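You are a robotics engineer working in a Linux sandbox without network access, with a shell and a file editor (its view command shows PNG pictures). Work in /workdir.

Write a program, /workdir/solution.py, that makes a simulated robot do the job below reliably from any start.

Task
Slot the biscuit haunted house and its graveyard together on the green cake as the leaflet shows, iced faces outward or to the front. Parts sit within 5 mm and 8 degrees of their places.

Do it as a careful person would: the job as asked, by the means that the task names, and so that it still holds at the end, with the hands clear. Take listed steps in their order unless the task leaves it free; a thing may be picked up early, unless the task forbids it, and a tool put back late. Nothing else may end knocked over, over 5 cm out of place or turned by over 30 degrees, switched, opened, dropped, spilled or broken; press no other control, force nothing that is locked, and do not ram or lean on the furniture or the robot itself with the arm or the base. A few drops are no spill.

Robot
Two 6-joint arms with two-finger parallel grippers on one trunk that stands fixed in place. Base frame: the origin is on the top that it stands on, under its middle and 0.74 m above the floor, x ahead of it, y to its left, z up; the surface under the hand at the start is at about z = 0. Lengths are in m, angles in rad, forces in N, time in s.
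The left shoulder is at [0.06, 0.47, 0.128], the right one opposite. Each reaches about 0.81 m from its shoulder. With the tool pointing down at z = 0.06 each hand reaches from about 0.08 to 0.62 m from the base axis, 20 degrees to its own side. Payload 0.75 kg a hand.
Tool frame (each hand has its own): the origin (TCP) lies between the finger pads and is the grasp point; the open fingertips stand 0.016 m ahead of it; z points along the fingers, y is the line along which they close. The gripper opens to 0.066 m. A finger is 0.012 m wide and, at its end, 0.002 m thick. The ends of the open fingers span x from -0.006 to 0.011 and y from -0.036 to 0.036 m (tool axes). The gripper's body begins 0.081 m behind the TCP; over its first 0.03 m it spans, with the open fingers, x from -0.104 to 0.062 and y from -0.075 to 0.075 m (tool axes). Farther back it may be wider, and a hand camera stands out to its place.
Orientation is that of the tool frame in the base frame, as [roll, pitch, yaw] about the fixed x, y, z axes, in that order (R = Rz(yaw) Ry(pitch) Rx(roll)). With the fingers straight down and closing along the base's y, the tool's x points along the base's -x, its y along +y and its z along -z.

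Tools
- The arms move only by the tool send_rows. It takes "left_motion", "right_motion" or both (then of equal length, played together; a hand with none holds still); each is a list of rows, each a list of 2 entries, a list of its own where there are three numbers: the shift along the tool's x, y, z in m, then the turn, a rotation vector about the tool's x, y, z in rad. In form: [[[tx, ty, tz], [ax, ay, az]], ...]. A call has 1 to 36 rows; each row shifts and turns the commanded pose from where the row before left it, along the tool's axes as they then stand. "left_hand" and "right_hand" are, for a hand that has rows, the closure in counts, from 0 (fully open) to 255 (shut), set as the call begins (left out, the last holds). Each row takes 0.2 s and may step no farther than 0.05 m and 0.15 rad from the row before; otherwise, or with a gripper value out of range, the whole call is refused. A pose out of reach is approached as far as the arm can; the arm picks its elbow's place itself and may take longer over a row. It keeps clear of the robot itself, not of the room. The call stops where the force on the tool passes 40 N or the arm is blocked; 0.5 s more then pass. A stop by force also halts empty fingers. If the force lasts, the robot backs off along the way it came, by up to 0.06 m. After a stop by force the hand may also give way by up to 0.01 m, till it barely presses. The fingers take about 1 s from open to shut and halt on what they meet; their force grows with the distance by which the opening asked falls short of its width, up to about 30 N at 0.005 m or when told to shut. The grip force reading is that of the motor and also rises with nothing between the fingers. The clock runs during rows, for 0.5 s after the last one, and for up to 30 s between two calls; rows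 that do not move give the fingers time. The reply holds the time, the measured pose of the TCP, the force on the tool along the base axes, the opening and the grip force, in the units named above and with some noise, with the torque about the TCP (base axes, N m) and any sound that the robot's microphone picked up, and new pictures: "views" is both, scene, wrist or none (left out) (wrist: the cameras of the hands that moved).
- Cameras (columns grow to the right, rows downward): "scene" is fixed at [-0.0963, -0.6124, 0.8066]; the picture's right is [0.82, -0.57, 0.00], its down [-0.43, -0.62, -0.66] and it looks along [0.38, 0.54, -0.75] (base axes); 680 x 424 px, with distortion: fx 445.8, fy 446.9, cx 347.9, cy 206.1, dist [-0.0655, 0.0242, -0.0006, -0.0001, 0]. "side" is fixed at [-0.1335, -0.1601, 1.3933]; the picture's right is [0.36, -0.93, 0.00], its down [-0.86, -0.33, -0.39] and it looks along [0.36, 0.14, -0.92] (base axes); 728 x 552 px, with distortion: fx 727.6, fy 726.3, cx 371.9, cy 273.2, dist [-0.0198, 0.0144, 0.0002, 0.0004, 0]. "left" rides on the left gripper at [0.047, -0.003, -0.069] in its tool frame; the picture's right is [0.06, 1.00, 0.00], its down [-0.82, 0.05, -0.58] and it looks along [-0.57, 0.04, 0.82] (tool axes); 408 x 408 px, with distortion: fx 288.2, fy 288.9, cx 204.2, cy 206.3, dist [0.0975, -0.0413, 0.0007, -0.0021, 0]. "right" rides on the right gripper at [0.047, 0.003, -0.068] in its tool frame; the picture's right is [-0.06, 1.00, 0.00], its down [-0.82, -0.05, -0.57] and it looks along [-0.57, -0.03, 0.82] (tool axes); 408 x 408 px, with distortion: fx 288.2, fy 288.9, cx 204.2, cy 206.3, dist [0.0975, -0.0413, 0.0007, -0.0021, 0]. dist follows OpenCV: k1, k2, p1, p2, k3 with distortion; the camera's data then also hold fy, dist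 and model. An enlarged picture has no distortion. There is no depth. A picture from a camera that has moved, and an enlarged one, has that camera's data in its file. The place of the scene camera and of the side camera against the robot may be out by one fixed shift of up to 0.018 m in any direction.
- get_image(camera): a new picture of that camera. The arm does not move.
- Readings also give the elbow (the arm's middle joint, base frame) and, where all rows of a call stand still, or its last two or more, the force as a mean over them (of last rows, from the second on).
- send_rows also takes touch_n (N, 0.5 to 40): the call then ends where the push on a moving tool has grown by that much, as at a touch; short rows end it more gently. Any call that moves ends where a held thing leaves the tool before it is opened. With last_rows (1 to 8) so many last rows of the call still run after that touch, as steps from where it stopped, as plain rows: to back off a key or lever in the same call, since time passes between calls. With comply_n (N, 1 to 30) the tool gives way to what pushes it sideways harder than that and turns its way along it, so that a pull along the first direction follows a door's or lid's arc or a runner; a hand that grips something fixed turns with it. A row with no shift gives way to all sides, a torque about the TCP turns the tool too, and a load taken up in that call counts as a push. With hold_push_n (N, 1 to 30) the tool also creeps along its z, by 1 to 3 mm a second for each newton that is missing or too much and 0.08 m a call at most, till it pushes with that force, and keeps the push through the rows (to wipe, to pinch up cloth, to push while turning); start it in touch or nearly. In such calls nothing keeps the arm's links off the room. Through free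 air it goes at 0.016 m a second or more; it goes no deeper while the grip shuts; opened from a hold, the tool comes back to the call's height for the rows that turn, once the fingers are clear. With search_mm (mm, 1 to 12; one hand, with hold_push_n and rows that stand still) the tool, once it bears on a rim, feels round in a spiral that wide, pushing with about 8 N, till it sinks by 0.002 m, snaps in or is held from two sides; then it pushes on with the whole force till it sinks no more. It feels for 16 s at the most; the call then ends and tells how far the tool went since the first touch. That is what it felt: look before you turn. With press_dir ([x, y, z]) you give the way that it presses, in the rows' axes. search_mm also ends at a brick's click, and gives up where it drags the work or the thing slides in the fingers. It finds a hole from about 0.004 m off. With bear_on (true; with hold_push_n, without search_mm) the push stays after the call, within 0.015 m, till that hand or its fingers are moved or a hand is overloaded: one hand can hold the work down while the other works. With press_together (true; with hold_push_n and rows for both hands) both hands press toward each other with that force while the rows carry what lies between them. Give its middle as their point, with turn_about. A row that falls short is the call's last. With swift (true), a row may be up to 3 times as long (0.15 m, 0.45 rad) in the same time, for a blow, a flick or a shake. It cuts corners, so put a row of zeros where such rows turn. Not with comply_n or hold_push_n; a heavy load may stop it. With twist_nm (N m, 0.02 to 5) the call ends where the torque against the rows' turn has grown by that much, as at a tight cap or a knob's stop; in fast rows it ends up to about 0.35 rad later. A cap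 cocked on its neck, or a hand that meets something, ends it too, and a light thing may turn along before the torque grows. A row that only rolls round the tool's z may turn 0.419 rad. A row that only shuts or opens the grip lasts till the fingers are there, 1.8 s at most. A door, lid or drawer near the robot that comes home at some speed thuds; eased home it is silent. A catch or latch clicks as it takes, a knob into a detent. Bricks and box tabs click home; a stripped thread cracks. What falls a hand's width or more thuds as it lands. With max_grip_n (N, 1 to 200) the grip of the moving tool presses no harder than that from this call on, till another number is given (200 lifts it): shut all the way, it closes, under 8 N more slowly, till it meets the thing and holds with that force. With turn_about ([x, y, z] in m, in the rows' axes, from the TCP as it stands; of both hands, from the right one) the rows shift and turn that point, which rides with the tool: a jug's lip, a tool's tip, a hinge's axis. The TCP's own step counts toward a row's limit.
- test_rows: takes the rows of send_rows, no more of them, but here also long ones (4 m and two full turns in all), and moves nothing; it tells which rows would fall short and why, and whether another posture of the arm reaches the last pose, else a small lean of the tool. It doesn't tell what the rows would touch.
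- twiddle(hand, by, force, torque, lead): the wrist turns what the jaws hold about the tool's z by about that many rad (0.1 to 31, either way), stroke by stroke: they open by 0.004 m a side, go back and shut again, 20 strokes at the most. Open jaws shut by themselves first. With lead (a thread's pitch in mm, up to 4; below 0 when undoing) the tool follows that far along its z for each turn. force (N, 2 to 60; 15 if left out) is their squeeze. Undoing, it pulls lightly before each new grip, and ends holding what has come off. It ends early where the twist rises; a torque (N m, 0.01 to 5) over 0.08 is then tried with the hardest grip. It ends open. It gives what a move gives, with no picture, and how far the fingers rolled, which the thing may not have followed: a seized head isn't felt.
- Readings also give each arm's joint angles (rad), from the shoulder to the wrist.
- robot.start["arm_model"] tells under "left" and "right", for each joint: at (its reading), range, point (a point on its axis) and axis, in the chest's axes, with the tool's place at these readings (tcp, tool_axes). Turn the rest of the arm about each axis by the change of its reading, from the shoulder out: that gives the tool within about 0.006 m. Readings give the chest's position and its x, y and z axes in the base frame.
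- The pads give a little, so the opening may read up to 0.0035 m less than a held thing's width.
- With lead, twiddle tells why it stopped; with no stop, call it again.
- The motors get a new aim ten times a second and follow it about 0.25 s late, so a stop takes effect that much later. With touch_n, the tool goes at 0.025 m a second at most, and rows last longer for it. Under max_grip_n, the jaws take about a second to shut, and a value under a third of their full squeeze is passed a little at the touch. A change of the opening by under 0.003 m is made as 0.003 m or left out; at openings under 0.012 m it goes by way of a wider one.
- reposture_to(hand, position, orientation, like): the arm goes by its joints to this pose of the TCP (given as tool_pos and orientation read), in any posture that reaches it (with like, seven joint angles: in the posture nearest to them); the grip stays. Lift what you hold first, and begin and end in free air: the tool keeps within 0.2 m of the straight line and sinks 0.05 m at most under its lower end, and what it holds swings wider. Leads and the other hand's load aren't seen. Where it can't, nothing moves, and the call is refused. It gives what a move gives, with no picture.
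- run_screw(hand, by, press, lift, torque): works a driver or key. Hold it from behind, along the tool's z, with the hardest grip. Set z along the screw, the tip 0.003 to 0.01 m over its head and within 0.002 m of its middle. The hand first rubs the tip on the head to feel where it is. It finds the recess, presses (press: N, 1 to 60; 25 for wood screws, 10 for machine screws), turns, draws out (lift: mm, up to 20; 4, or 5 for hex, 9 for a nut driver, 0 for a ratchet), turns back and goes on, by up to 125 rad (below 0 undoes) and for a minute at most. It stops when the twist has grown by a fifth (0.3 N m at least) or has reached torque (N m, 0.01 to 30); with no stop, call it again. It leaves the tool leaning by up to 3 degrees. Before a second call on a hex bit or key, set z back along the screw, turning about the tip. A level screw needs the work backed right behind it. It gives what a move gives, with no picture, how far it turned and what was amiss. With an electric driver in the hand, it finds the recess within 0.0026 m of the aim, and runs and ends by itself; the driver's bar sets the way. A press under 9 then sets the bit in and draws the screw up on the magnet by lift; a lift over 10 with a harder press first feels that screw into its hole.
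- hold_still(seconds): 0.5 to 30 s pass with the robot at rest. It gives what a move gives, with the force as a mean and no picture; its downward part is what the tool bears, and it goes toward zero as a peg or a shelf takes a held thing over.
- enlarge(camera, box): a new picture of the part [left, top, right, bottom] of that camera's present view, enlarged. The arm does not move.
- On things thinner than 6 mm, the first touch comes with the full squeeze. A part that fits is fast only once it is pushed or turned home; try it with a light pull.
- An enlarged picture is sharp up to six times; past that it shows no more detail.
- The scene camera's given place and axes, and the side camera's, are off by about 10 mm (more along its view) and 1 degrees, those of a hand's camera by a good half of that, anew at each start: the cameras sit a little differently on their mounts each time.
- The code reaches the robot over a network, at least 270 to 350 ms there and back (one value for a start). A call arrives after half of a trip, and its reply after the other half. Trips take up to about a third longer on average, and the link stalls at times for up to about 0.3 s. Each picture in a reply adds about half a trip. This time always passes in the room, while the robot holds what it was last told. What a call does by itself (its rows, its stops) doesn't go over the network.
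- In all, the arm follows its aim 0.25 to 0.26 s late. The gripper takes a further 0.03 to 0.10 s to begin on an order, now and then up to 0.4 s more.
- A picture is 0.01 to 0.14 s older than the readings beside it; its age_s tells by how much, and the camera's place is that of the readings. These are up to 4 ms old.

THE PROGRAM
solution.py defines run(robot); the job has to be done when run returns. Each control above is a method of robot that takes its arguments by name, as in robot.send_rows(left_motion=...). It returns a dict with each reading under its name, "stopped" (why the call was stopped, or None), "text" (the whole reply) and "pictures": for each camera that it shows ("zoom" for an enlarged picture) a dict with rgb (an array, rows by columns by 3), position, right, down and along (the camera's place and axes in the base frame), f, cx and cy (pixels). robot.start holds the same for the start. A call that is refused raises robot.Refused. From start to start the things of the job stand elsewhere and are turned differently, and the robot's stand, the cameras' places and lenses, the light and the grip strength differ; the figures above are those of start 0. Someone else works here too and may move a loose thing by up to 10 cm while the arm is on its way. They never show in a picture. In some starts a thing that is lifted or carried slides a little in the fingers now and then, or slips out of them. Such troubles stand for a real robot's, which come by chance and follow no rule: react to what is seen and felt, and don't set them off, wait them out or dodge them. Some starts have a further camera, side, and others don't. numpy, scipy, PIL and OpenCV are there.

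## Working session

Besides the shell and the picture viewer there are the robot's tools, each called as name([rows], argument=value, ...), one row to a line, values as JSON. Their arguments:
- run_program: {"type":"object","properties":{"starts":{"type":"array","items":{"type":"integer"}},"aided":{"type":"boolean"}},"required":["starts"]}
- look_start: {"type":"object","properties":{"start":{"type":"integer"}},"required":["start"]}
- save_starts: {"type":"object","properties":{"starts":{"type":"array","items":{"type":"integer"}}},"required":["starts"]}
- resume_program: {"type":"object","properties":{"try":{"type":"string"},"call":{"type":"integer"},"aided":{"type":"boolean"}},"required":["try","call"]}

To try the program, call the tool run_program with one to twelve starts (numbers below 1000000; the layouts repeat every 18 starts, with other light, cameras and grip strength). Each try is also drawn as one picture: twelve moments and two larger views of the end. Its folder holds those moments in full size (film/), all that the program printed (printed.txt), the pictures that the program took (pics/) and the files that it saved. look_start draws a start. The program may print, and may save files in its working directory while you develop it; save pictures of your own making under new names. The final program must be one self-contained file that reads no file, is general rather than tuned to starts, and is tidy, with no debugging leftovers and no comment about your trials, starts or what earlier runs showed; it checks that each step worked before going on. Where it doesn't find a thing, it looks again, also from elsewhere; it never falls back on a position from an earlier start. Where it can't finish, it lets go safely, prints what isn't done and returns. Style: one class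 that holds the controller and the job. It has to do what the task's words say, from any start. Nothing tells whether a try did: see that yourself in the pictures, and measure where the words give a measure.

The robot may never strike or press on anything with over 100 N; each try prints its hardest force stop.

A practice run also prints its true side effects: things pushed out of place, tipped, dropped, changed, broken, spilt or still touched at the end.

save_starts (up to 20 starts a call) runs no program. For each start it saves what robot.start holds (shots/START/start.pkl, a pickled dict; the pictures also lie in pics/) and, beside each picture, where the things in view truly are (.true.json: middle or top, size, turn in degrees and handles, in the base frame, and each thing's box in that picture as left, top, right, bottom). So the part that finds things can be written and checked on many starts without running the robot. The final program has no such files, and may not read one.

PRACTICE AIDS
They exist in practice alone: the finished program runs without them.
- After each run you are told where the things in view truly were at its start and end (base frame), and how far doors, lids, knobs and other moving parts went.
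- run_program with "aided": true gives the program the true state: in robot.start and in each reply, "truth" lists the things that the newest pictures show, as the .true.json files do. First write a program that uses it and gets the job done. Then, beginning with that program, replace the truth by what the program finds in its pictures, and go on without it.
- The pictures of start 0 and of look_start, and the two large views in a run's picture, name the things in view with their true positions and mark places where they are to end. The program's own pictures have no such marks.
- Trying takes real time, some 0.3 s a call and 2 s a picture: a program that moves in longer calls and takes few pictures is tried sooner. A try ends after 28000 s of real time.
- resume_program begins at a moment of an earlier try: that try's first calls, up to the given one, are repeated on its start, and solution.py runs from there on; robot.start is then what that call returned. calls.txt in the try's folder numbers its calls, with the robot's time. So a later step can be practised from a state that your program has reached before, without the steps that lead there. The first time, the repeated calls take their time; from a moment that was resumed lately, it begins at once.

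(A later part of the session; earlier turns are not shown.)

```bash
cd /workdir/dev/src; cat c_vision* d_kit*
```

```text
# ---------------------------------------------------------------- pictures

EDGE_NOISE = 0.6
TABLE_X, TABLE_Y = (-0.1, 0.75), (-0.75, 0.75)


def make_view(picture):
    """A picture with its lens and the camera's pose, as they are given."""
    u, _, v = np.linalg.svd(np.array([picture["right"], picture["down"], picture["along"]]).T)
    return Record(rgb=np.asarray(picture["rgb"], np.float32), pose=pose(picture["position"], u @ v), vague=[],
                  focal=np.array([picture["f"], picture.get("fy", picture["f"])]),
                  centre=np.array([picture["cx"], picture["cy"]]) - 0.5,
                  dist=np.array(picture.get("dist", np.zeros(5)), float))


def project(view, points):
    local = (points - view.pose[:3, 3]) @ view.pose[:3, :3]
    depth = np.maximum(local[..., 2], 1e-3)
    x, y = local[..., 0] / depth, local[..., 1] / depth
    if view.dist.any():
        k1, k2, p1, p2 = view.dist[:4]
        r2 = np.minimum(x * x + y * y, 1.5)
        radial = 1 + r2 * (k1 + k2 * r2)
        x, y = (x * radial + 2 * p1 * x * y + p2 * (r2 + 2 * x * x),
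                y * radial + 2 * p2 * x * y + p1 * (r2 + 2 * y * y))
    return np.stack([x, y], -1) * view.focal + view.centre


def rays(view, pixels):
    """The directions in which the camera sees these pixels."""
    K = np.array([[view.focal[0], 0, view.centre[0]], [0, view.focal[1], view.centre[1]], [0, 0, 1]])
    flat = cv2.undistortPoints(np.array(pixels, float).reshape(-1, 1, 2), K, view.dist)[:, 0]
    return unit(np.c_[flat, np.ones(len(flat))] @ view.pose[:3, :3].T)


def in_picture(view, pixels, border=3):
    return ((pixels > border) & (pixels < np.array(view.rgb.shape[1::-1]) - 1 - border)).all(axis=-1)


def sample(image, pixels, border=cv2.BORDER_REPLICATE):
    """The image's values at a two-dimensional array of pixel places."""
    return cv2.remap(image, pixels.astype(np.float32), None, cv2.INTER_LINEAR, borderMode=border)


def greenness(rgb):
    return (rgb[..., 1] - 0.25 * rgb[..., 0] - 0.75 * rgb[..., 2]) / (rgb.sum(axis=-1) / 3 + 30) \
        - 1.5 * np.maximum(rgb[..., 0] - rgb[..., 1], 0) / (rgb.sum(axis=-1) / 3 + 30)


def from_above(view, image, height, cell=4 * MM):
    """The image laid on the level plane at this height; rows run along x, columns along y."""
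    x, y = np.meshgrid(np.arange(*TABLE_X, cell), np.arange(*TABLE_Y, cell), indexing="ij")
    ground = np.stack([x, y, np.full_like(x, height)], -1)
    return sample(image, project(view, ground), cv2.BORDER_CONSTANT), ground


def match_slab(mask, ground, shape, yaws):
    """The level pose at which a slab's top best covers the mask, with a bare band round it."""
    cell = ground[1, 0, 0] - ground[0, 0, 0]
    half = int(np.linalg.norm(shape.outline, axis=1).max() / cell) + 8
    steps = np.arange(-half, half + 1) * cell
    around = np.stack([*np.meshgrid(steps, steps, indexing="ij"), np.zeros((len(steps),) * 2)], -1)
    best = (-np.inf, None)
    for yaw in yaws:
        edge = from_outline(shape, around @ about(Z, yaw))
        stencil = ((edge < 0) - 1.0 * ((edge > 4 * MM) & (edge < 20 * MM))) / (edge < 0).sum()
        score = cv2.filter2D(mask, -1, stencil.astype(np.float32), borderType=cv2.BORDER_CONSTANT)
        spot = np.unravel_index(score.argmax(), score.shape)
        if score[spot] > best[0]:
            best = (score[spot], flat_pose(*ground[spot], yaw))
    return best


# ---------------------------------------------------------------- fitting edges

def facing_edges(shape, eye):
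    """Rows of point, direction and weight for the edges that face an eye in the shape's frame."""
    edges = shape.edges
    sight = unit(eye - edges[:, :3])
    if shape.round:
        keep = abs((edges[:, 3:] * sight).sum(axis=1)) < 0.045
        return np.c_[edges[:, :3], unit(np.cross(edges[:, 3:], sight)), np.ones(len(edges))][keep]
    one, other = (edges[:, 6:9] * sight).sum(axis=1), (edges[:, 9:12] * sight).sum(axis=1)
    weight = np.where(np.minimum(one, other) < 0, edges[:, 13], edges[:, 12])
    keep = (np.maximum(one, other) > 0.05) & (weight > 0) & (abs((edges[:, 3:6] * sight).sum(axis=1)) < 0.97)
    return np.c_[edges[:, :6], weight][keep]


def visible_edges(view, members, T, solids=()):
    """The edge samples of some solids that the camera should see, in the frame T: points,
    directions, weights. Other solids hide what is behind them, the view's vague ones with a margin."""
    eye, rows = view.pose[:3, 3], []
    for shape, U in members:
        edges = facing_edges(shape, apply(invert(U), eye))
        rows.append(np.c_[apply(U, edges[:, :3]), edges[:, 3:6] @ U[:3, :3].T, edges[:, 6]])
    edges = np.vstack(rows)
    edges = edges[in_picture(view, project(view, edges[:, :3]))]
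    edges = edges[~hidden(solids, eye, edges[:, :3], -0.7 * MM)]
    edges = edges[~hidden(view.vague, eye, edges[:, :3], 1.5 * MM)]
    return apply(invert(T), edges[:, :3]), edges[:, 3:6] @ T[:3, :3], edges[:, 6]


def edge_normals(view, points, ways):
    """Where edge samples fall in the picture, and the normal of each there."""
    pixels = project(view, points)
    tangent = unit(project(view, points + 1e-4 * ways) - pixels)
    return pixels, np.c_[-tangent[:, 1], tangent[:, 0]]


def tones(view):
    """The picture on a scale where a step counts alike in light and in shade."""
    if not hasattr(view, "tones"):
        light = np.log(view.rgb + 25)
        grey = light.mean(axis=2, keepdims=True)
        view.tones = (0.6 * grey + 1.6 * (light - grey)).astype(np.float32)
    return view.tones


def edge_maps(view, blur):
    """For each of eight directions, how clearly an edge with that normal passes each pixel."""
    image = cv2.GaussianBlur(tones(view), (0, 0), 0.9)
    gx, gy = [np.atleast_3d(cv2.Sobel(image, cv2.CV_32F, 1 - k, k, scale=1 / 8)) for k in (0, 1)]
    xx, xy, yy = (gx * gx).sum(axis=2), (gx * gy).sum(axis=2), (gy * gy).sum(axis=2)
    total = xx + yy + 1e-9
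    maps = []
    for angle in np.arange(8) * math.pi / 8:
        c, s = math.cos(angle), math.sin(angle)
        share = (c * c * xx + 2 * c * s * xy + s * s * yy) / total
        maps.append(cv2.GaussianBlur((share * share) ** 2 * total / (total + 0.03 ** 2), (0, 0), blur))
    return np.array(maps)


def search(sights, poses, shifts, blur):
    """The best of all poses, each moved by all shifts. A sight is a view and edge samples."""
    score = np.zeros((len(poses), len(shifts)))
    for view, edges in sights:
        maps, every = edge_maps(view, blur), max(1, len(edges[0]) // 100)
        points, ways, weight = [a[::every] for a in edges]
        for k, T in enumerate(poses if len(points) else ()):
            placed = apply(T, points)
            _, normal = edge_normals(view, placed, ways @ T[:3, :3].T)
            bins = np.round(np.arctan2(normal[:, 1], normal[:, 0]) * 8 / math.pi).astype(int) % 8
            pixels = project(view, placed + shifts[:, None])
            inside = in_picture(view, pixels, 0)
            pixels = (pixels * inside[..., None] + 0.5).astype(int)
            score[k] += (maps[bins, pixels[..., 1], pixels[..., 0]] * inside) @ weight * every
    k, n = np.unravel_index(score.argmax(), score.shape)
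    return shifted(poses[k], shifts[n])


def grid(*spans):
    """All sums of one multiple of each step; a span is (step vector, multiples either way)."""
    points = np.zeros((1, 3))
    for step, count in spans:
        points = (points[:, None] + np.arange(-count, count + 1)[:, None] * step).reshape(-1, 3)
    return points


def nearest_edges(view, pixels, normal, reach):
    """How far along each normal the picture's edge lies (pixels), and how strong it is."""
    steps = np.arange(-reach - 1.5, reach + 1.51, 0.5)
    tangent = normal[:, ::-1] * (1, -1)
    line = pixels[:, None] + steps[:, None] * normal[:, None]
    profile = sum(sample(tones(view), line + k * tangent[:, None]) for k in (-1, 0, 1)) / 3
    slope = np.linalg.norm(profile[:, 2:] - profile[:, :-2], axis=2)
    before, here, after = slope[:, :-2], slope[:, 1:-1], slope[:, 2:]
    steps = steps[2:-2]
    peaks = (here >= before) & (here >= after)
    pick = np.argmax(peaks * here / (here + 0.1) * np.exp(-0.5 * (steps / reach) ** 2), axis=1)
    a, b, c, found = [v[np.arange(len(pick)), pick] for v in (before, here, after, peaks)]
    return steps[pick] + 0.25 * (a - c) / np.minimum(a - 2 * b + c, -1e-9) * found, b * found


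def refine(sights, T, spread, reaches=(5, 4, 3, 2, 2), prior=None):
    """Moves a shape's pose till its edges lie on those of the pictures. A sight is (view, edge
    samples); spread is how far the pose may be from the prior, along and about its own axes.
    Gives the pose, the share of the edges found, and the information about the pose."""
    prior = T if prior is None else prior
    stiffness = np.diag(1 / np.asarray(spread, float) ** 2)
    sights = [(view, edges) for view, edges in sights if len(edges[0]) >= 4]
    if not sights:
        return Record(pose=T, support=0.0, count=0, information=np.zeros((6, 6)))
    for reach in reaches:
        rows = []
        for view, (points, ways, weight) in sights:
            pixels, normal = edge_normals(view, apply(T, points), ways @ T[:3, :3].T)
            offset, strength = nearest_edges(view, pixels, normal, reach)
            slopes = [((project(view, apply(T @ twist(1e-5 * e), points)) - pixels) * normal).sum(axis=1)
                      for e in np.eye(6)]
            clear = strength ** 2 / (strength ** 2 + 0.03 ** 2) * in_picture(view, pixels)
            rows.append(np.c_[np.array(slopes).T / 1e-5, offset, weight, clear])
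        J, offset, weight, clear = np.split(np.vstack(rows), [6, 7, 8], axis=1)
        offset, weight, clear = offset[:, 0], weight[:, 0], clear[:, 0]
        drift, step = untwist(invert(prior) @ T), np.zeros(6)
        for scale in (reach / 2, reach / 3, reach / 4, reach / 4):
            trust = weight * clear / (1 + ((offset - J @ step) / scale) ** 2) ** 2
            information = J.T @ (trust[:, None] * J) / EDGE_NOISE ** 2
            pull = J.T @ (trust * offset) / EDGE_NOISE ** 2 - stiffness @ drift
            step = np.linalg.solve(information + stiffness, pull)
        T = T @ twist(step)
    support = weight @ (clear * (abs(offset - J @ step) < 1.0)) / weight.sum()
    return Record(pose=T, support=support, count=len(weight), information=information)


# ---------------------------------------------------------------- the kit (mm)
# The cake's frame lies on its top, in the middle of the house: x to the back, y to the left.
# A rack's lies on the table, under its gable. A part's lies at its foot: y up, z out of the icing.

CAKE_TOP = 21.5 * MM
CAKE_MIDDLE = np.array([-40, -45, 0]) * MM
SLOTS = [(50, 0, 8, 60.7), (-50, 0, 8, 60.7), (0, 48, 50.7, 8), (0, -48, 50.7, 8),
         (12, -145, 8, 36.5), (-70, -107, 8, 24.5), (-70, -167, 8, 24.5), (-122, -140, 8, 24.5),
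         (-92, 55, 8, 24.5), (-134, 63, 8, 44.6), (-134, -63, 8, 44.6)]
PEG_HOLE = (-94, -50)
UPRIGHT = pose(R=np.array([-Y, Z, -X]).T)


def cake_shape():
    outline = rectangle(-150.5, 70.5, -199.5, 109.7, 12)
    edges = [rim(outline, 0, (0, 90), 12, crease=0.3)]
    for x, y, deep, wide in SLOTS:
        for z, wider, slopes, crease in ((-1.5, 0, (45, 90), 1.0), (0, 1.5, (0, 45), 0.0)):
            a, b = deep / 2 + wider, wide / 2 + wider
            edges.append(rim(rectangle(x - a, x + a, y - b, y + b)[::-1], z, slopes, crease=crease))
    edges.append(rim(circle(*PEG_HOLE, 4.3, 10)[::-1], -1.5, (45, 90)))
    for k in range(4):
        edges.append(rim(circle(-68 - 22 * k, 3 if k % 2 else -3, 7.6, 12), 0.5, (0, 90)))
    return prism(outline, -CAKE_TOP / MM, 0, np.vstack(edges))


def rack_shape():
    outline = rectangle(-242, 22, -120, 120, 9)
    return prism(outline, 0, 22, rim(outline, 22, (0, 90), 12, crease=0.2, contour=0.6))


def biscuit(half):
    """A biscuit's shape, with its balls, its area and its centre of mass."""
    outline = mirrored(half)
    shape = prism(outline, -3.5, 3.5, np.vstack([rim(outline, 3.2, (0, 90), 2.5, crease=0.2),
                                                 rim(outline, -3.2, (180, 90), 2.5, crease=0.2)]))
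    points = np.vstack([outline, along(outline, 14)[0]]) * MM
    shape.balls = np.c_[points, np.zeros(len(points)), np.full(len(points), 3.5 * MM)]
    moments = cv2.moments(outline.astype(np.float32))
    shape.area, shape.centre = moments["m00"] * MM ** 2, moments["m01"] / moments["m00"] * MM * Y
    return shape


def pumpkin():
    """A body on a peg. Its edges are points of its skin with their normals; those that a camera
    sees at a grazing angle make its contour."""
    body = [(16 * math.cos(a), 28 + 12 * math.sin(a)) for a in np.arange(-75, 76, 7.5) * DEG]
    half = np.array([(3, 0), (4, 1), *body, (2, 40), (2, 45)])
    shape = biscuit(half)
    shape.box[:, 2], shape.round, shape.centre = (-12 * MM, 12 * MM), True, 28 * MM * Y
    side = rim(np.vstack([(0, 0), half, (0, 45)]), 0, (90, 90), 2.0)
    side = side[side[:, 0] > 1.5 * MM]
    turns = about(Y, np.arange(0, 360, 5) * DEG)
    shape.edges = np.concatenate([side[:, k:k + 3] @ turns for k in (0, 6)], -1).reshape(-1, 6)
    shape.balls = np.array([(0, 4, 0, 5), (0, 12, 0, 5), (0, 28, 0, 16)]) * MM
    return shape


CAKE, RACK = cake_shape(), rack_shape()
GABLE = biscuit([(30, 0), (30, 16), (55, 16), (55, 64), (59.5, 66.2), (76.5, 80.3), (73, 84.3), (68.6, 83.4),
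                 (61.8, 77.3), (5.4, 144.5), (4, 142.5), (4, 129.5)])
BRANCHES = np.array([(25, 0), (14, 30), (27, 42), (42, 44), (40, 53), (26, 54), (32, 74), (23, 76), (14, 57), (12, 86)])
SHAPES = {
    "plain gable": GABLE,
    "house front": GABLE,
    "side wall": biscuit([(25, 0), (25, 16), (45.5, 16), (45.5, 82)]),
    "bat": biscuit([(44, 0), (45.8, 2), (45.8, 10), (54.3, 10), (54.3, 2), (56, 0), (64, 0), (64, 34), (52, 40),
                    (66, 56), (36.5, 68), (22.5, 54), (10.5, 52), (9, 70), (4, 62)]),
    "roof": biscuit([(43, 0), (45.3, 3), (45.3, 8), (54.7, 8), (54.7, 3), (57.2, 0), (68, 0), (68, 93)]),
    "split tree": biscuit([(18, 0), (18, 16), *(BRANCHES + (0, 16)), (6.2, 102), (4.2, 98.5), (4.1, 51.8)]),
    "pointed tree": biscuit([(4.1, 36), (4.2, 2.8), (6.1, 0), *BRANCHES, (0, 98)]),
    "gravestone": biscuit([(12, 0), (12, 16), (16, 16), (16, 42), (14, 50), (8, 56), (0, 58)]),
    "ghost": biscuit([(12, 0), (12, 16), (18, 16), (14, 36), (22, 46), (13, 50), (12, 62), (6, 68), (0, 70)]),
    "fence": biscuit([(22, 0), (22, 16), (31, 16), (31, 42), (24.8, 51), (18.5, 42), (18.5, 33), (6.2, 33),
                      (6.2, 42), (0, 51)]),
    "pumpkin": pumpkin(),
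}
SEATS = {
    "left": [("house front", 0, 0), ("split tree", -75, 60), ("pointed tree", -75, -60),
             ("side wall", -150, 62), ("side wall", -150, -62), ("gravestone", -220, 96.4),
             ("gravestone", -220, 34.4), ("gravestone", -220, -27.6), ("ghost", -220, -91.6)],
    "right": [("plain gable", 0, 0), ("roof", -55, 0), ("roof", -110, 0), ("bat", -165, 0),
              ("fence", -220, 85), ("fence", -220, -8)],
}


def standing(x, y, z=-16, yaw=0, lean=0):
    """The pose of a part with its foot here; at no yaw its icing faces the front."""
    return flat_pose(x * MM, y * MM, z * MM, yaw * DEG) @ UPRIGHT @ spin(X, -lean * DEG)


def place(kind, poses, clear=55, mouth=16, skew=0, on=()):
    """Where a part goes: equally good poses, the lifts (mm) at which it is clear of all and at
    which it begins to engage, the yaw with which it comes down, and the kinds that carry it."""
    return Record(kind=kind, poses=poses, clear=clear * MM, mouth=mouth * MM, skew=skew * DEG, on=on)


GABLES = ("plain gable", "house front")
LEAFLET = [
    place("plain gable", [standing(50, 0)], clear=45),
    place("house front", [standing(-50, 0)], clear=45),
    place("side wall", [standing(0, 48, yaw=-90)], clear=115, skew=22),
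    place("side wall", [standing(0, -48, yaw=90)], clear=115, skew=22),
    place("bat", [standing(0, 0, 103.5, yaw) for yaw in (90, -90)], mouth=25, on=GABLES),
    place("roof", [standing(0, 69.6, 57.4, -90, 40)], clear=45, mouth=14, on=GABLES),
    place("roof", [standing(0, -69.6, 57.4, 90, 40)], clear=45, mouth=14, on=GABLES),
    place("split tree", [standing(12, -145)]),
    place("pointed tree", [standing(12, -145, 0, yaw) for yaw in (90, -90)], 110, 86, on=("split tree",)),
    place("gravestone", [standing(-70, -107)]),
    place("gravestone", [standing(-70, -167)]),
    place("gravestone", [standing(-122, -140)]),
    place("pumpkin", [standing(*PEG_HOLE, yaw=yaw) for yaw in range(0, 360, 20)]),
    place("ghost", [standing(-92, 55)]),
    place("fence", [standing(-134, 63)]),
    place("fence", [standing(-134, -63)]),
]

# What the arms keep away from, in the cake's frame: the table, the walls of its corner, the
# leaning leaflet and the other things on the right.
ROOM = [(block(-600, 400, -1200, 600, -150, -21.5), HERE), (block(-800, 400, 530, 700, -50, 900), HERE),
        (block(320, 500, -1200, 600, -50, 900), HERE),
        (prism(np.array([(98, -22), (320, -22), (320, 255), (262, 255)]), -215, 310), spin(X, 90 * DEG)),
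        (block(30, 110, -660, -570, -22, 165), HERE), (block(-170, 400, -1200, -600, -22, 110), HERE)]
RACK_ZONES = {"left": block(-250, 180, 150, 460, -22, 135), "right": block(-270, 200, -560, -220, -22, 135)}
```

```bash
cd /workdir/dev/src; cat e_hand* m_motion*
```

```text
# ---------------------------------------------------------------- the robot's own shape (mm)

PINCH = np.array([4.5, 0, 14]) * MM
WIDE_OPEN, GRIP_FORCE = 66 * MM, 3
HANDOVER_COST = 5
HAND_BLOCKS = [block(-22, 23, -76, 76, -101, -70), block(22, 65, -12, 12, -93, -70),
               block(-112, -39, -28, 28, -140, -92), block(-39, 33, -32, 32, -230, -84)]
FINGER_BLOCKS = [block(-2, 11, 0, 4, 12, 17.5), block(-4, 13, 0, 8, 3, 12), block(-9, 15, 1, 13, -8, 3),
                 block(-15, 19, 2, 20, -26, -8), block(-26, 28, 2, 26, -72, -26)]
UPPER_BLOCKS = [block(-22, 22, -25, 25, 0, 315), block(-10, 90, -35, 35, 270, 330)]
FOREARM_BLOCKS = [block(-22, 22, -25, 25, 0, 150), block(-32, 32, -36, 36, 150, 310)]
PEDESTAL = [prism(circle(0, 0, 112, 8), -128, -95), prism(circle(0, 0, 72, 8), -95, 35),
            block(-205, 0, -45, 45, -128, -80)]
POLE = [(prism(circle(5, 0, 55), 0, 75), HERE), (block(-25, 25, -25, 25, 0, 700), pose(0.02 * X) @ spin(Y, -0.32)),
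        (block(-190, -50, -70, 70, 590, 740), HERE)]
MIRROR = np.diag([1.0, -1.0, 1.0, 1.0])

HAND_BALLS = np.vstack([balls_of(b, size, 5) for b, size in zip(HAND_BLOCKS, (27, 23, 26, 36))])
JUTTING_BALLS = np.vstack([balls_of(b, 27) for b in HAND_BLOCKS[:3]])
FINGER_BALLS = np.vstack([balls_of(b, size) for b, size in zip(FINGER_BLOCKS, (4.5, 8, 12, 17, 23))])
UPPER_BALLS = np.vstack([balls_of(b, size, 2) for b, size in zip(UPPER_BLOCKS, (45, 33))])
FOREARM_BALLS = np.vstack([balls_of(b, size, 3) for b, size in zip(FOREARM_BLOCKS, (45, 55))])


def finger_poses(gap):
    return [side @ pose(gap / 2 * Y) for side in (HERE, MIRROR)]


def finger_solids(T, gap):
    return [(b, T @ F) for b in FINGER_BLOCKS for F in finger_poses(gap)]


def hand_solids(T, gap):
    return [(b, T) for b in HAND_BLOCKS] + finger_solids(T, gap)


def hand_balls(gap):
    return np.vstack([HAND_BALLS] + [moved_balls(F, FINGER_BALLS) for F in finger_poses(gap)])


def random_grips(shape, random):
    """Tool poses, in a part's frame, that pinch its faces from all sides, and the cost of each."""
    count = 500 if shape.round else 24000
    points = random.uniform(*shape.box, (count, 3)) * (1, 1, 0)
    base = spin(X, 90 * DEG) @ spin(Z, math.pi * random.integers(0, 2, count)) @ pose(-PINCH)
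    grips = spin(Z, random.uniform(-math.pi, math.pi, count)) @ base
    if shape.round:
        return pose(shape.centre) @ spin(Y, random.uniform(0, 2 * math.pi, count)) @ grips @ pose(2 * MM * Z), np.zeros(count)
    grips = pose(points) @ grips
    pad = apply(grips, PINCH + np.array([(0, 0, 0), (-4, 0, 2), (4, 0, 2)]) * MM)
    depth = -from_outline(shape, pad)
    keep = (depth[:, 0] > 3 * MM) & (depth.min(axis=1) > 0)
    grips, depth = grips[keep][:12000], depth[keep][:12000]
    keep = room_of(moved_balls(grips, HAND_BALLS), [(shape, HERE)], 5 * MM) > 2 * MM
    cost = short_of(depth, 7 * MM, 4 * MM).mean(axis=1) + (way_out(shape, grips) / 0.08) ** 2
    return grips[keep], cost[keep]


def way_out(shape, grips):
    """How far the tool has to draw back till its fingers are clear of the part."""
    local = apply(invert(grips), shape.balls[:, :3])
    deep = np.where(abs(local[..., 0]) < 35 * MM, shape.balls[:, 3] - local[..., 2], 0)
    return deep.max(axis=-1) + 32 * MM


def drawn_back(T, distance):
    return T @ pose(-np.multiply.outer(distance, Z))


def leverage(shape, T, grips):
    """The cost of a part's weight twisting it in the fingers, while it is at this pose."""
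    lever = (T[..., :3, :3] @ (shape.centre - apply(grips, PINCH))[..., None])[..., 0]
    return (length(lever[..., :2]) * (shape.area + 0.003) / 4e-4) ** 2 + short_of(-lever[..., 2], 0.01, 0.03)


class Builder:
    """Controls both arms and builds the house. A step that fails raises RuntimeError."""

    def __init__(self, robot):
        self.robot = robot
        self.random = np.random.default_rng(0)
        self.arms = self.left, self.right = [self.new_arm(name) for name in ("left", "right")]
        self.cake, self.sightings = None, []
        self.racks = {}
        self.parts = [Record(kind=kind, shape=SHAPES[kind], rack=side, seat=standing(x, y, 6), pose=None, place=None)
                      for side, seats in SEATS.items() for kind, x, y in seats]
        self.parts.append(Record(kind="pumpkin", shape=SHAPES["pumpkin"], rack=None, pose=None, place=None))

    # ------------------------------------------------------------ arms: state

    def new_arm(self, name):
        """An arm's state. Its errors are the joints' offsets, the camera's and the shoulder's;
        its grip is the tool's pose in the frame of the part that it holds, its load."""
        start = self.robot.start
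        shoulder = np.add(start["chest position"], start["arm_model"][name]["point"][1])
        side = np.sign(shoulder[1])
        arm = Record(name=name, side=side, shoulder=shoulder, errors=np.zeros(15), load=None, grip=None,
                     way_back=None,
                     signs=np.array([-side, 1, 1, -side, 1, -side]), lens=make_view(start["pictures"][name]))
        self.read(arm, start)
        arm.aim = arm.joints + give(arm.joints)[0]
        arm.mount = invert(shifted(chain(arm.joints)[0], shoulder)) @ arm.lens.pose
        return arm

    def read(self, arm, reply):
        """Takes the joint angles from a reply, sharpened by the finer reading of the tool."""
        q = np.delete(reply[arm.name + "_joint angles"], 2) * arm.signs
        T = shifted(chain(q)[0], arm.shoulder)
        R = Rotation.from_euler("xyz", reply[arm.name + "_orientation"]).as_matrix()
        miss = np.r_[reply[arm.name + "_tool_pos"] - T[:3, 3], turn_vector(R @ T[:3, :3].T)]
        J, weight = jacobian(q), np.repeat([50.0, 0.4], 3)
        arm.joints = q + np.linalg.solve(J.T @ (weight[:, None] * J) + np.eye(6), J.T @ (weight * miss))
        arm.gap = reply[arm.name + "_finger_gap"]

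    def other(self, arm):
        return self.right if arm is self.left else self.left

    def frames(self, arm, q):
        """Where the upper arm, the forearm and the tool truly are at these joint readings."""
        return [shifted(F, arm.shoulder + arm.errors[12:]) for F in frames(q + arm.errors[:6])]

    def tool(self, arm, q=None):
        return self.frames(arm, arm.joints if q is None else q)[2]

    def mount(self, arm):
        return arm.mount @ twist(arm.errors[6:12])

    def joints(self, arm, T):
        """The joint readings at which the tool is truly at this pose."""
        return joints_for(shifted(T, -arm.shoulder - arm.errors[12:])) - arm.errors[:6]

    def holder(self, part):
        return next((arm for arm in self.arms if arm.load is part), None)

    def where(self, part):
        arm = self.holder(part)
        return self.tool(arm) @ invert(arm.grip) if arm else part.pose

    # ------------------------------------------------------------ arms: moving

    def send(self, arm, aims, **options):
        """Sends rows that lead the arm's aim through these joint angles."""
        rows, reached, before = [], [], arm.aim
        for aim in aims:
            far, turned = apart(frames(before)[2], frames(aim)[2])
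            steps = np.linspace(before, aim, 2 + int(max(far / 0.046, turned / 0.138)))
            poses = frames(steps)[2]
            rows += [untwist(step).round(7).reshape(2, 3).tolist() for step in invert(poses[:-1]) @ poses[1:]]
            reached += list(steps[1:])
            before = aim
        for first in range(0, len(rows), 36):
            reply = self.robot.send_rows(**{arm.name + "_motion": rows[first:first + 36]}, **options)
            for each in self.arms:
                self.read(each, reply)
            arm.aim = reached[min(first + 36, len(rows)) - 1]
            if reply["stopped"] or "out of reach" in reply["text"]:
                self.note("stop", arm.name, reply["stopped"], reply["text"][-400:], arm.joints, arm.aim)
                arm.aim = arm.joints + give(arm.joints)[0]
                raise RuntimeError(f"the {arm.name} arm stopped: {reply['stopped'] or 'out of reach'}")

    def follow(self, arm, path, **options):
        """Moves through joint angles, leading each joint by its sag and friction, then lets the
        aim rest where the joints hold still. What is missed corrects the reckoned aim."""
        aims, way, before = [], np.zeros(6), arm.joints
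        for q in path:
            sag, friction = give(q)
            way = np.where(abs(q - before) > 1e-5, np.sign(q - before), way)
            aims.append(q + sag + way * friction)
            before = q
        self.send(arm, aims + [aims[-1]] * 2 + [path[-1] + sag], **options)
        arm.aim = arm.aim - 0.6 * (path[-1] - arm.joints)

    def slide(self, arm, *goals, step=0.015):
        """Moves the tool in straight lines through some poses."""
        path, start = [], self.tool(arm)
        for goal in goals:
            far, turned = apart(start, goal)
            count = 1 + int(1.8 * max(far / step, turned / (6 * step)))
            path += [self.joints(arm, blend(start, goal, t)) for t in eased(count)]
            start = goal
        if abs(np.diff([arm.joints] + path, axis=0)).max() > 0.5:
            raise RuntimeError(f"the {arm.name} arm cannot go straight there")
        self.follow(arm, path)

    def settle(self, arm, goal, frame, within, tries=8):
        """Nudges the fewest joints, again and again, till a frame that rides with the tool is at
        its goal within so many mm along, and mrad about, its axes."""
        scale = np.array(within) * MM
        for attempt in range(tries + 1):
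            F = self.tool(arm) @ frame
            miss = untwist(invert(F) @ goal @ frame) / scale
            if abs(miss).max() < 1 + 0.1 * attempt or attempt == tries:
                self.note("settled", arm.name, attempt, miss * within)
                return
            J = np.kron(np.eye(2), F[:3, :3].T) @ jacobian(arm.joints + arm.errors[:6], frame[:3, 3]) / scale[:, None]
            A = J * JOINT_SETS[:, None]
            nudges = np.linalg.solve(A.swapaxes(1, 2) @ A + 400 * np.eye(6), (miss @ A)[..., None])[..., 0]
            risk = JOINT_SETS @ (((J * NUDGE_NOISE) ** 2).sum(axis=0) + 1e-3)
            self.follow(arm, [arm.joints + nudges[np.argmin(length(miss - nudges @ J.T) ** 2 + risk)]])

    def set_fingers(self, arm, gap, force=200):
        """Opens the fingers to a gap; with none, shuts them with this force."""
        if abs(gap - arm.gap) > 3 * MM:
            counts = int(round(255 * (1 - gap / WIDE_OPEN)))
            self.send(arm, [arm.aim] * 4, max_grip_n=force, **{arm.name + "_hand": counts})

    # ------------------------------------------------------------ arms: keeping clear

    def things(self, *without):
        """The solids of the job that no hand holds."""
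        solids = [(CAKE, self.cake)] + [(RACK, T) for T in self.racks.values()]
        return solids + [(part.shape, part.pose) for part in self.parts if part.pose is not None
                         and not self.holder(part) and not any(part is other for other in without)]

    def surroundings(self, *without):
        """All that stands still. Till a rack is found, its whole side is kept clear of."""
        solids = self.things(*without) + [(shape, self.cake @ T) for shape, T in ROOM] + POLE
        return solids + [(RACK_ZONES[side], self.cake) for side in SEATS if side not in self.racks]

    def body(self, arm, q=None, gap=None):
        """The solids of an arm, now or at these joint readings."""
        upper, fore, tool = self.frames(arm, arm.joints if q is None else q)
        return ([(b, upper) for b in UPPER_BLOCKS] + [(b, fore) for b in FOREARM_BLOCKS]
                + hand_solids(tool, arm.gap if gap is None else gap))

    def loaded_body(self, arm):
        return self.body(arm) + ([(arm.load.shape, self.where(arm.load))] if arm.load else [])

    def room(self, arm, q, solids, gap=None):
        """For a stack of joint readings, how far the arm is from the solids and from itself.
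        Without a gap, the hand is as it is now, with its load."""
        upper, fore, tool = self.frames(arm, q)
        balls = hand_balls(arm.gap if gap is None else gap)
        if gap is None and arm.load:
            balls = np.vstack([balls, moved_balls(invert(arm.grip), arm.load.shape.balls)])
        hand = moved_balls(tool, balls)
        links = np.hstack([moved_balls(upper, UPPER_BALLS), moved_balls(fore, FOREARM_BALLS)])
        pedestals = [(b, pose(each.shoulder)) for b in PEDESTAL for each in self.arms]
        itself = np.minimum(
            room_of(moved_balls(invert(upper) @ tool, balls), [(b, HERE) for b in UPPER_BLOCKS], 0.02),
            room_of(moved_balls(invert(fore) @ tool, JUTTING_BALLS), [(FOREARM_BLOCKS[1], HERE)], 0.02) + 5 * MM)
        return np.min([room_of(hand, solids + pedestals, 0.02), room_of(links, solids, 0.02), itself], axis=0)

    def strain(self, arm, stages, cost, gap, solids, least=2 * MM):
        """Adds to the costs of some choices what the postures and the tight spots of their tool
        poses cost, stage by stage; infinite where one is out of reach or too near something."""
        cost, q = np.array(cost, float), np.zeros((len(stages), len(cost), 6))
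        spare, room = np.full((2, len(cost)), 1.0)
        left = np.flatnonzero(np.isfinite(cost))
        for k, poses in enumerate(stages):
            q[k, left] = self.joints(arm, poses[left])
            spare[left] = np.minimum(spare[left], spare_travel(q[k, left]))
            left = left[(spare[left] > 0.03) & (abs(q[k, left] - q[0, left]).max(axis=1) < 1.2)]
        for k in range(len(stages)):
            room[left] = np.minimum(room[left], self.room(arm, q[k, left], solids, gap))
            left = left[room[left] > least]
        total = np.full(len(cost), np.inf)
        total[left] = (cost + short_of(spare, 0.4, 0.25) + short_of(room, least + 7 * MM, 4 * MM))[left]
        return total

    def route(self, arm, goal, margin):
        """Corners of a free way to some joint angles, or None. Next to its ends the way may be
        as tight as they are."""
        solids = self.surroundings() + self.loaded_body(self.other(arm))
        nodes = np.array([arm.joints, goal])
        tight = self.room(arm, nodes, solids) - 1.5 * MM

        def free(q):
            away = length((q[:, None] - nodes[:2]) * JOINT_TRAVEL)
            return self.room(arm, q, solids) > np.minimum((tight + 0.12 * away).min(axis=1), margin)

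        known = {}
        for spread in (0, 0.03, 0.06, 0.1, 0.15, 0.2):
            if spread:
                share = np.clip(self.random.uniform(-0.3, 1.3, (250, 1)), 0, 1)
                q = arm.joints + share * (goal - arm.joints) + self.random.normal(0, 2 * spread, (250, 6)) * (0, 0, 0, 1, 1, 1)
                q = self.joints(arm, shifted(self.tool(arm, q), self.random.normal(spread * Z, 0.7 * spread, (250, 3))))
                q = q[spare_travel(q) > 0.05]
                nodes = np.vstack([nodes, q[free(q)][:16]])
            ways = length((nodes[:, None] - nodes) * JOINT_TRAVEL)
            while True:
                costs = ways + 0.03
                for pair, is_free in known.items():
                    costs[pair] *= is_free
                totals, before = dijkstra(costs, indices=0, return_predecessors=True)
                if not np.isfinite(totals[1]):
                    break
                corners = [1]
                while corners[0]:
                    corners.insert(0, before[corners[0]])
                for a, b in zip(corners, corners[1:]):
                    if (a, b) not in known:
                        known[a, b] = free(np.linspace(nodes[a], nodes[b], 3 + int(ways[a, b] / 0.008))).all()
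                    if not known[a, b]:
                        break
                else:
                    return nodes[corners]
        return None

    def travel(self, arm, goal, make_room=True):
        """Moves to joint angles by a free way; the other arm makes room if it has to."""
        other = self.other(arm)
        crowded = make_room and self.room(arm, goal[None], self.loaded_body(other))[0] < 12 * MM
        corners = None if crowded else self.route(arm, goal, 14 * MM)
        if corners is None and make_room:
            self.park(other)
            corners = self.route(arm, goal, 14 * MM)
        if corners is None:
            corners = self.route(arm, goal, 6 * MM)
        if corners is None:
            raise RuntimeError(f"the {arm.name} arm has no free way")
        self.note("travel", arm.name, len(corners), goal, self.tool(arm, goal)[:3, 3] * 1e3)
        path = []
        for start, end in zip(corners, corners[1:]):
            count = 2 + int(1.8 * max(length((end - start) * JOINT_TRAVEL) / 0.04, abs(end - start).max() / 0.14))
            path += [start + (end - start) * t for t in eased(count)]
        self.follow(arm, path)

    def park(self, arm):
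        """Takes the arm to its own side, clear of the work."""
        height = 0.33 if arm.load else 0.26
        T = pose((0.3, arm.side * 0.36, height), about(Y, 165 * DEG))
        if apart(T, self.tool(arm))[0] > 0.02:
            self.travel(arm, self.joints(arm, T), make_room=False)
```

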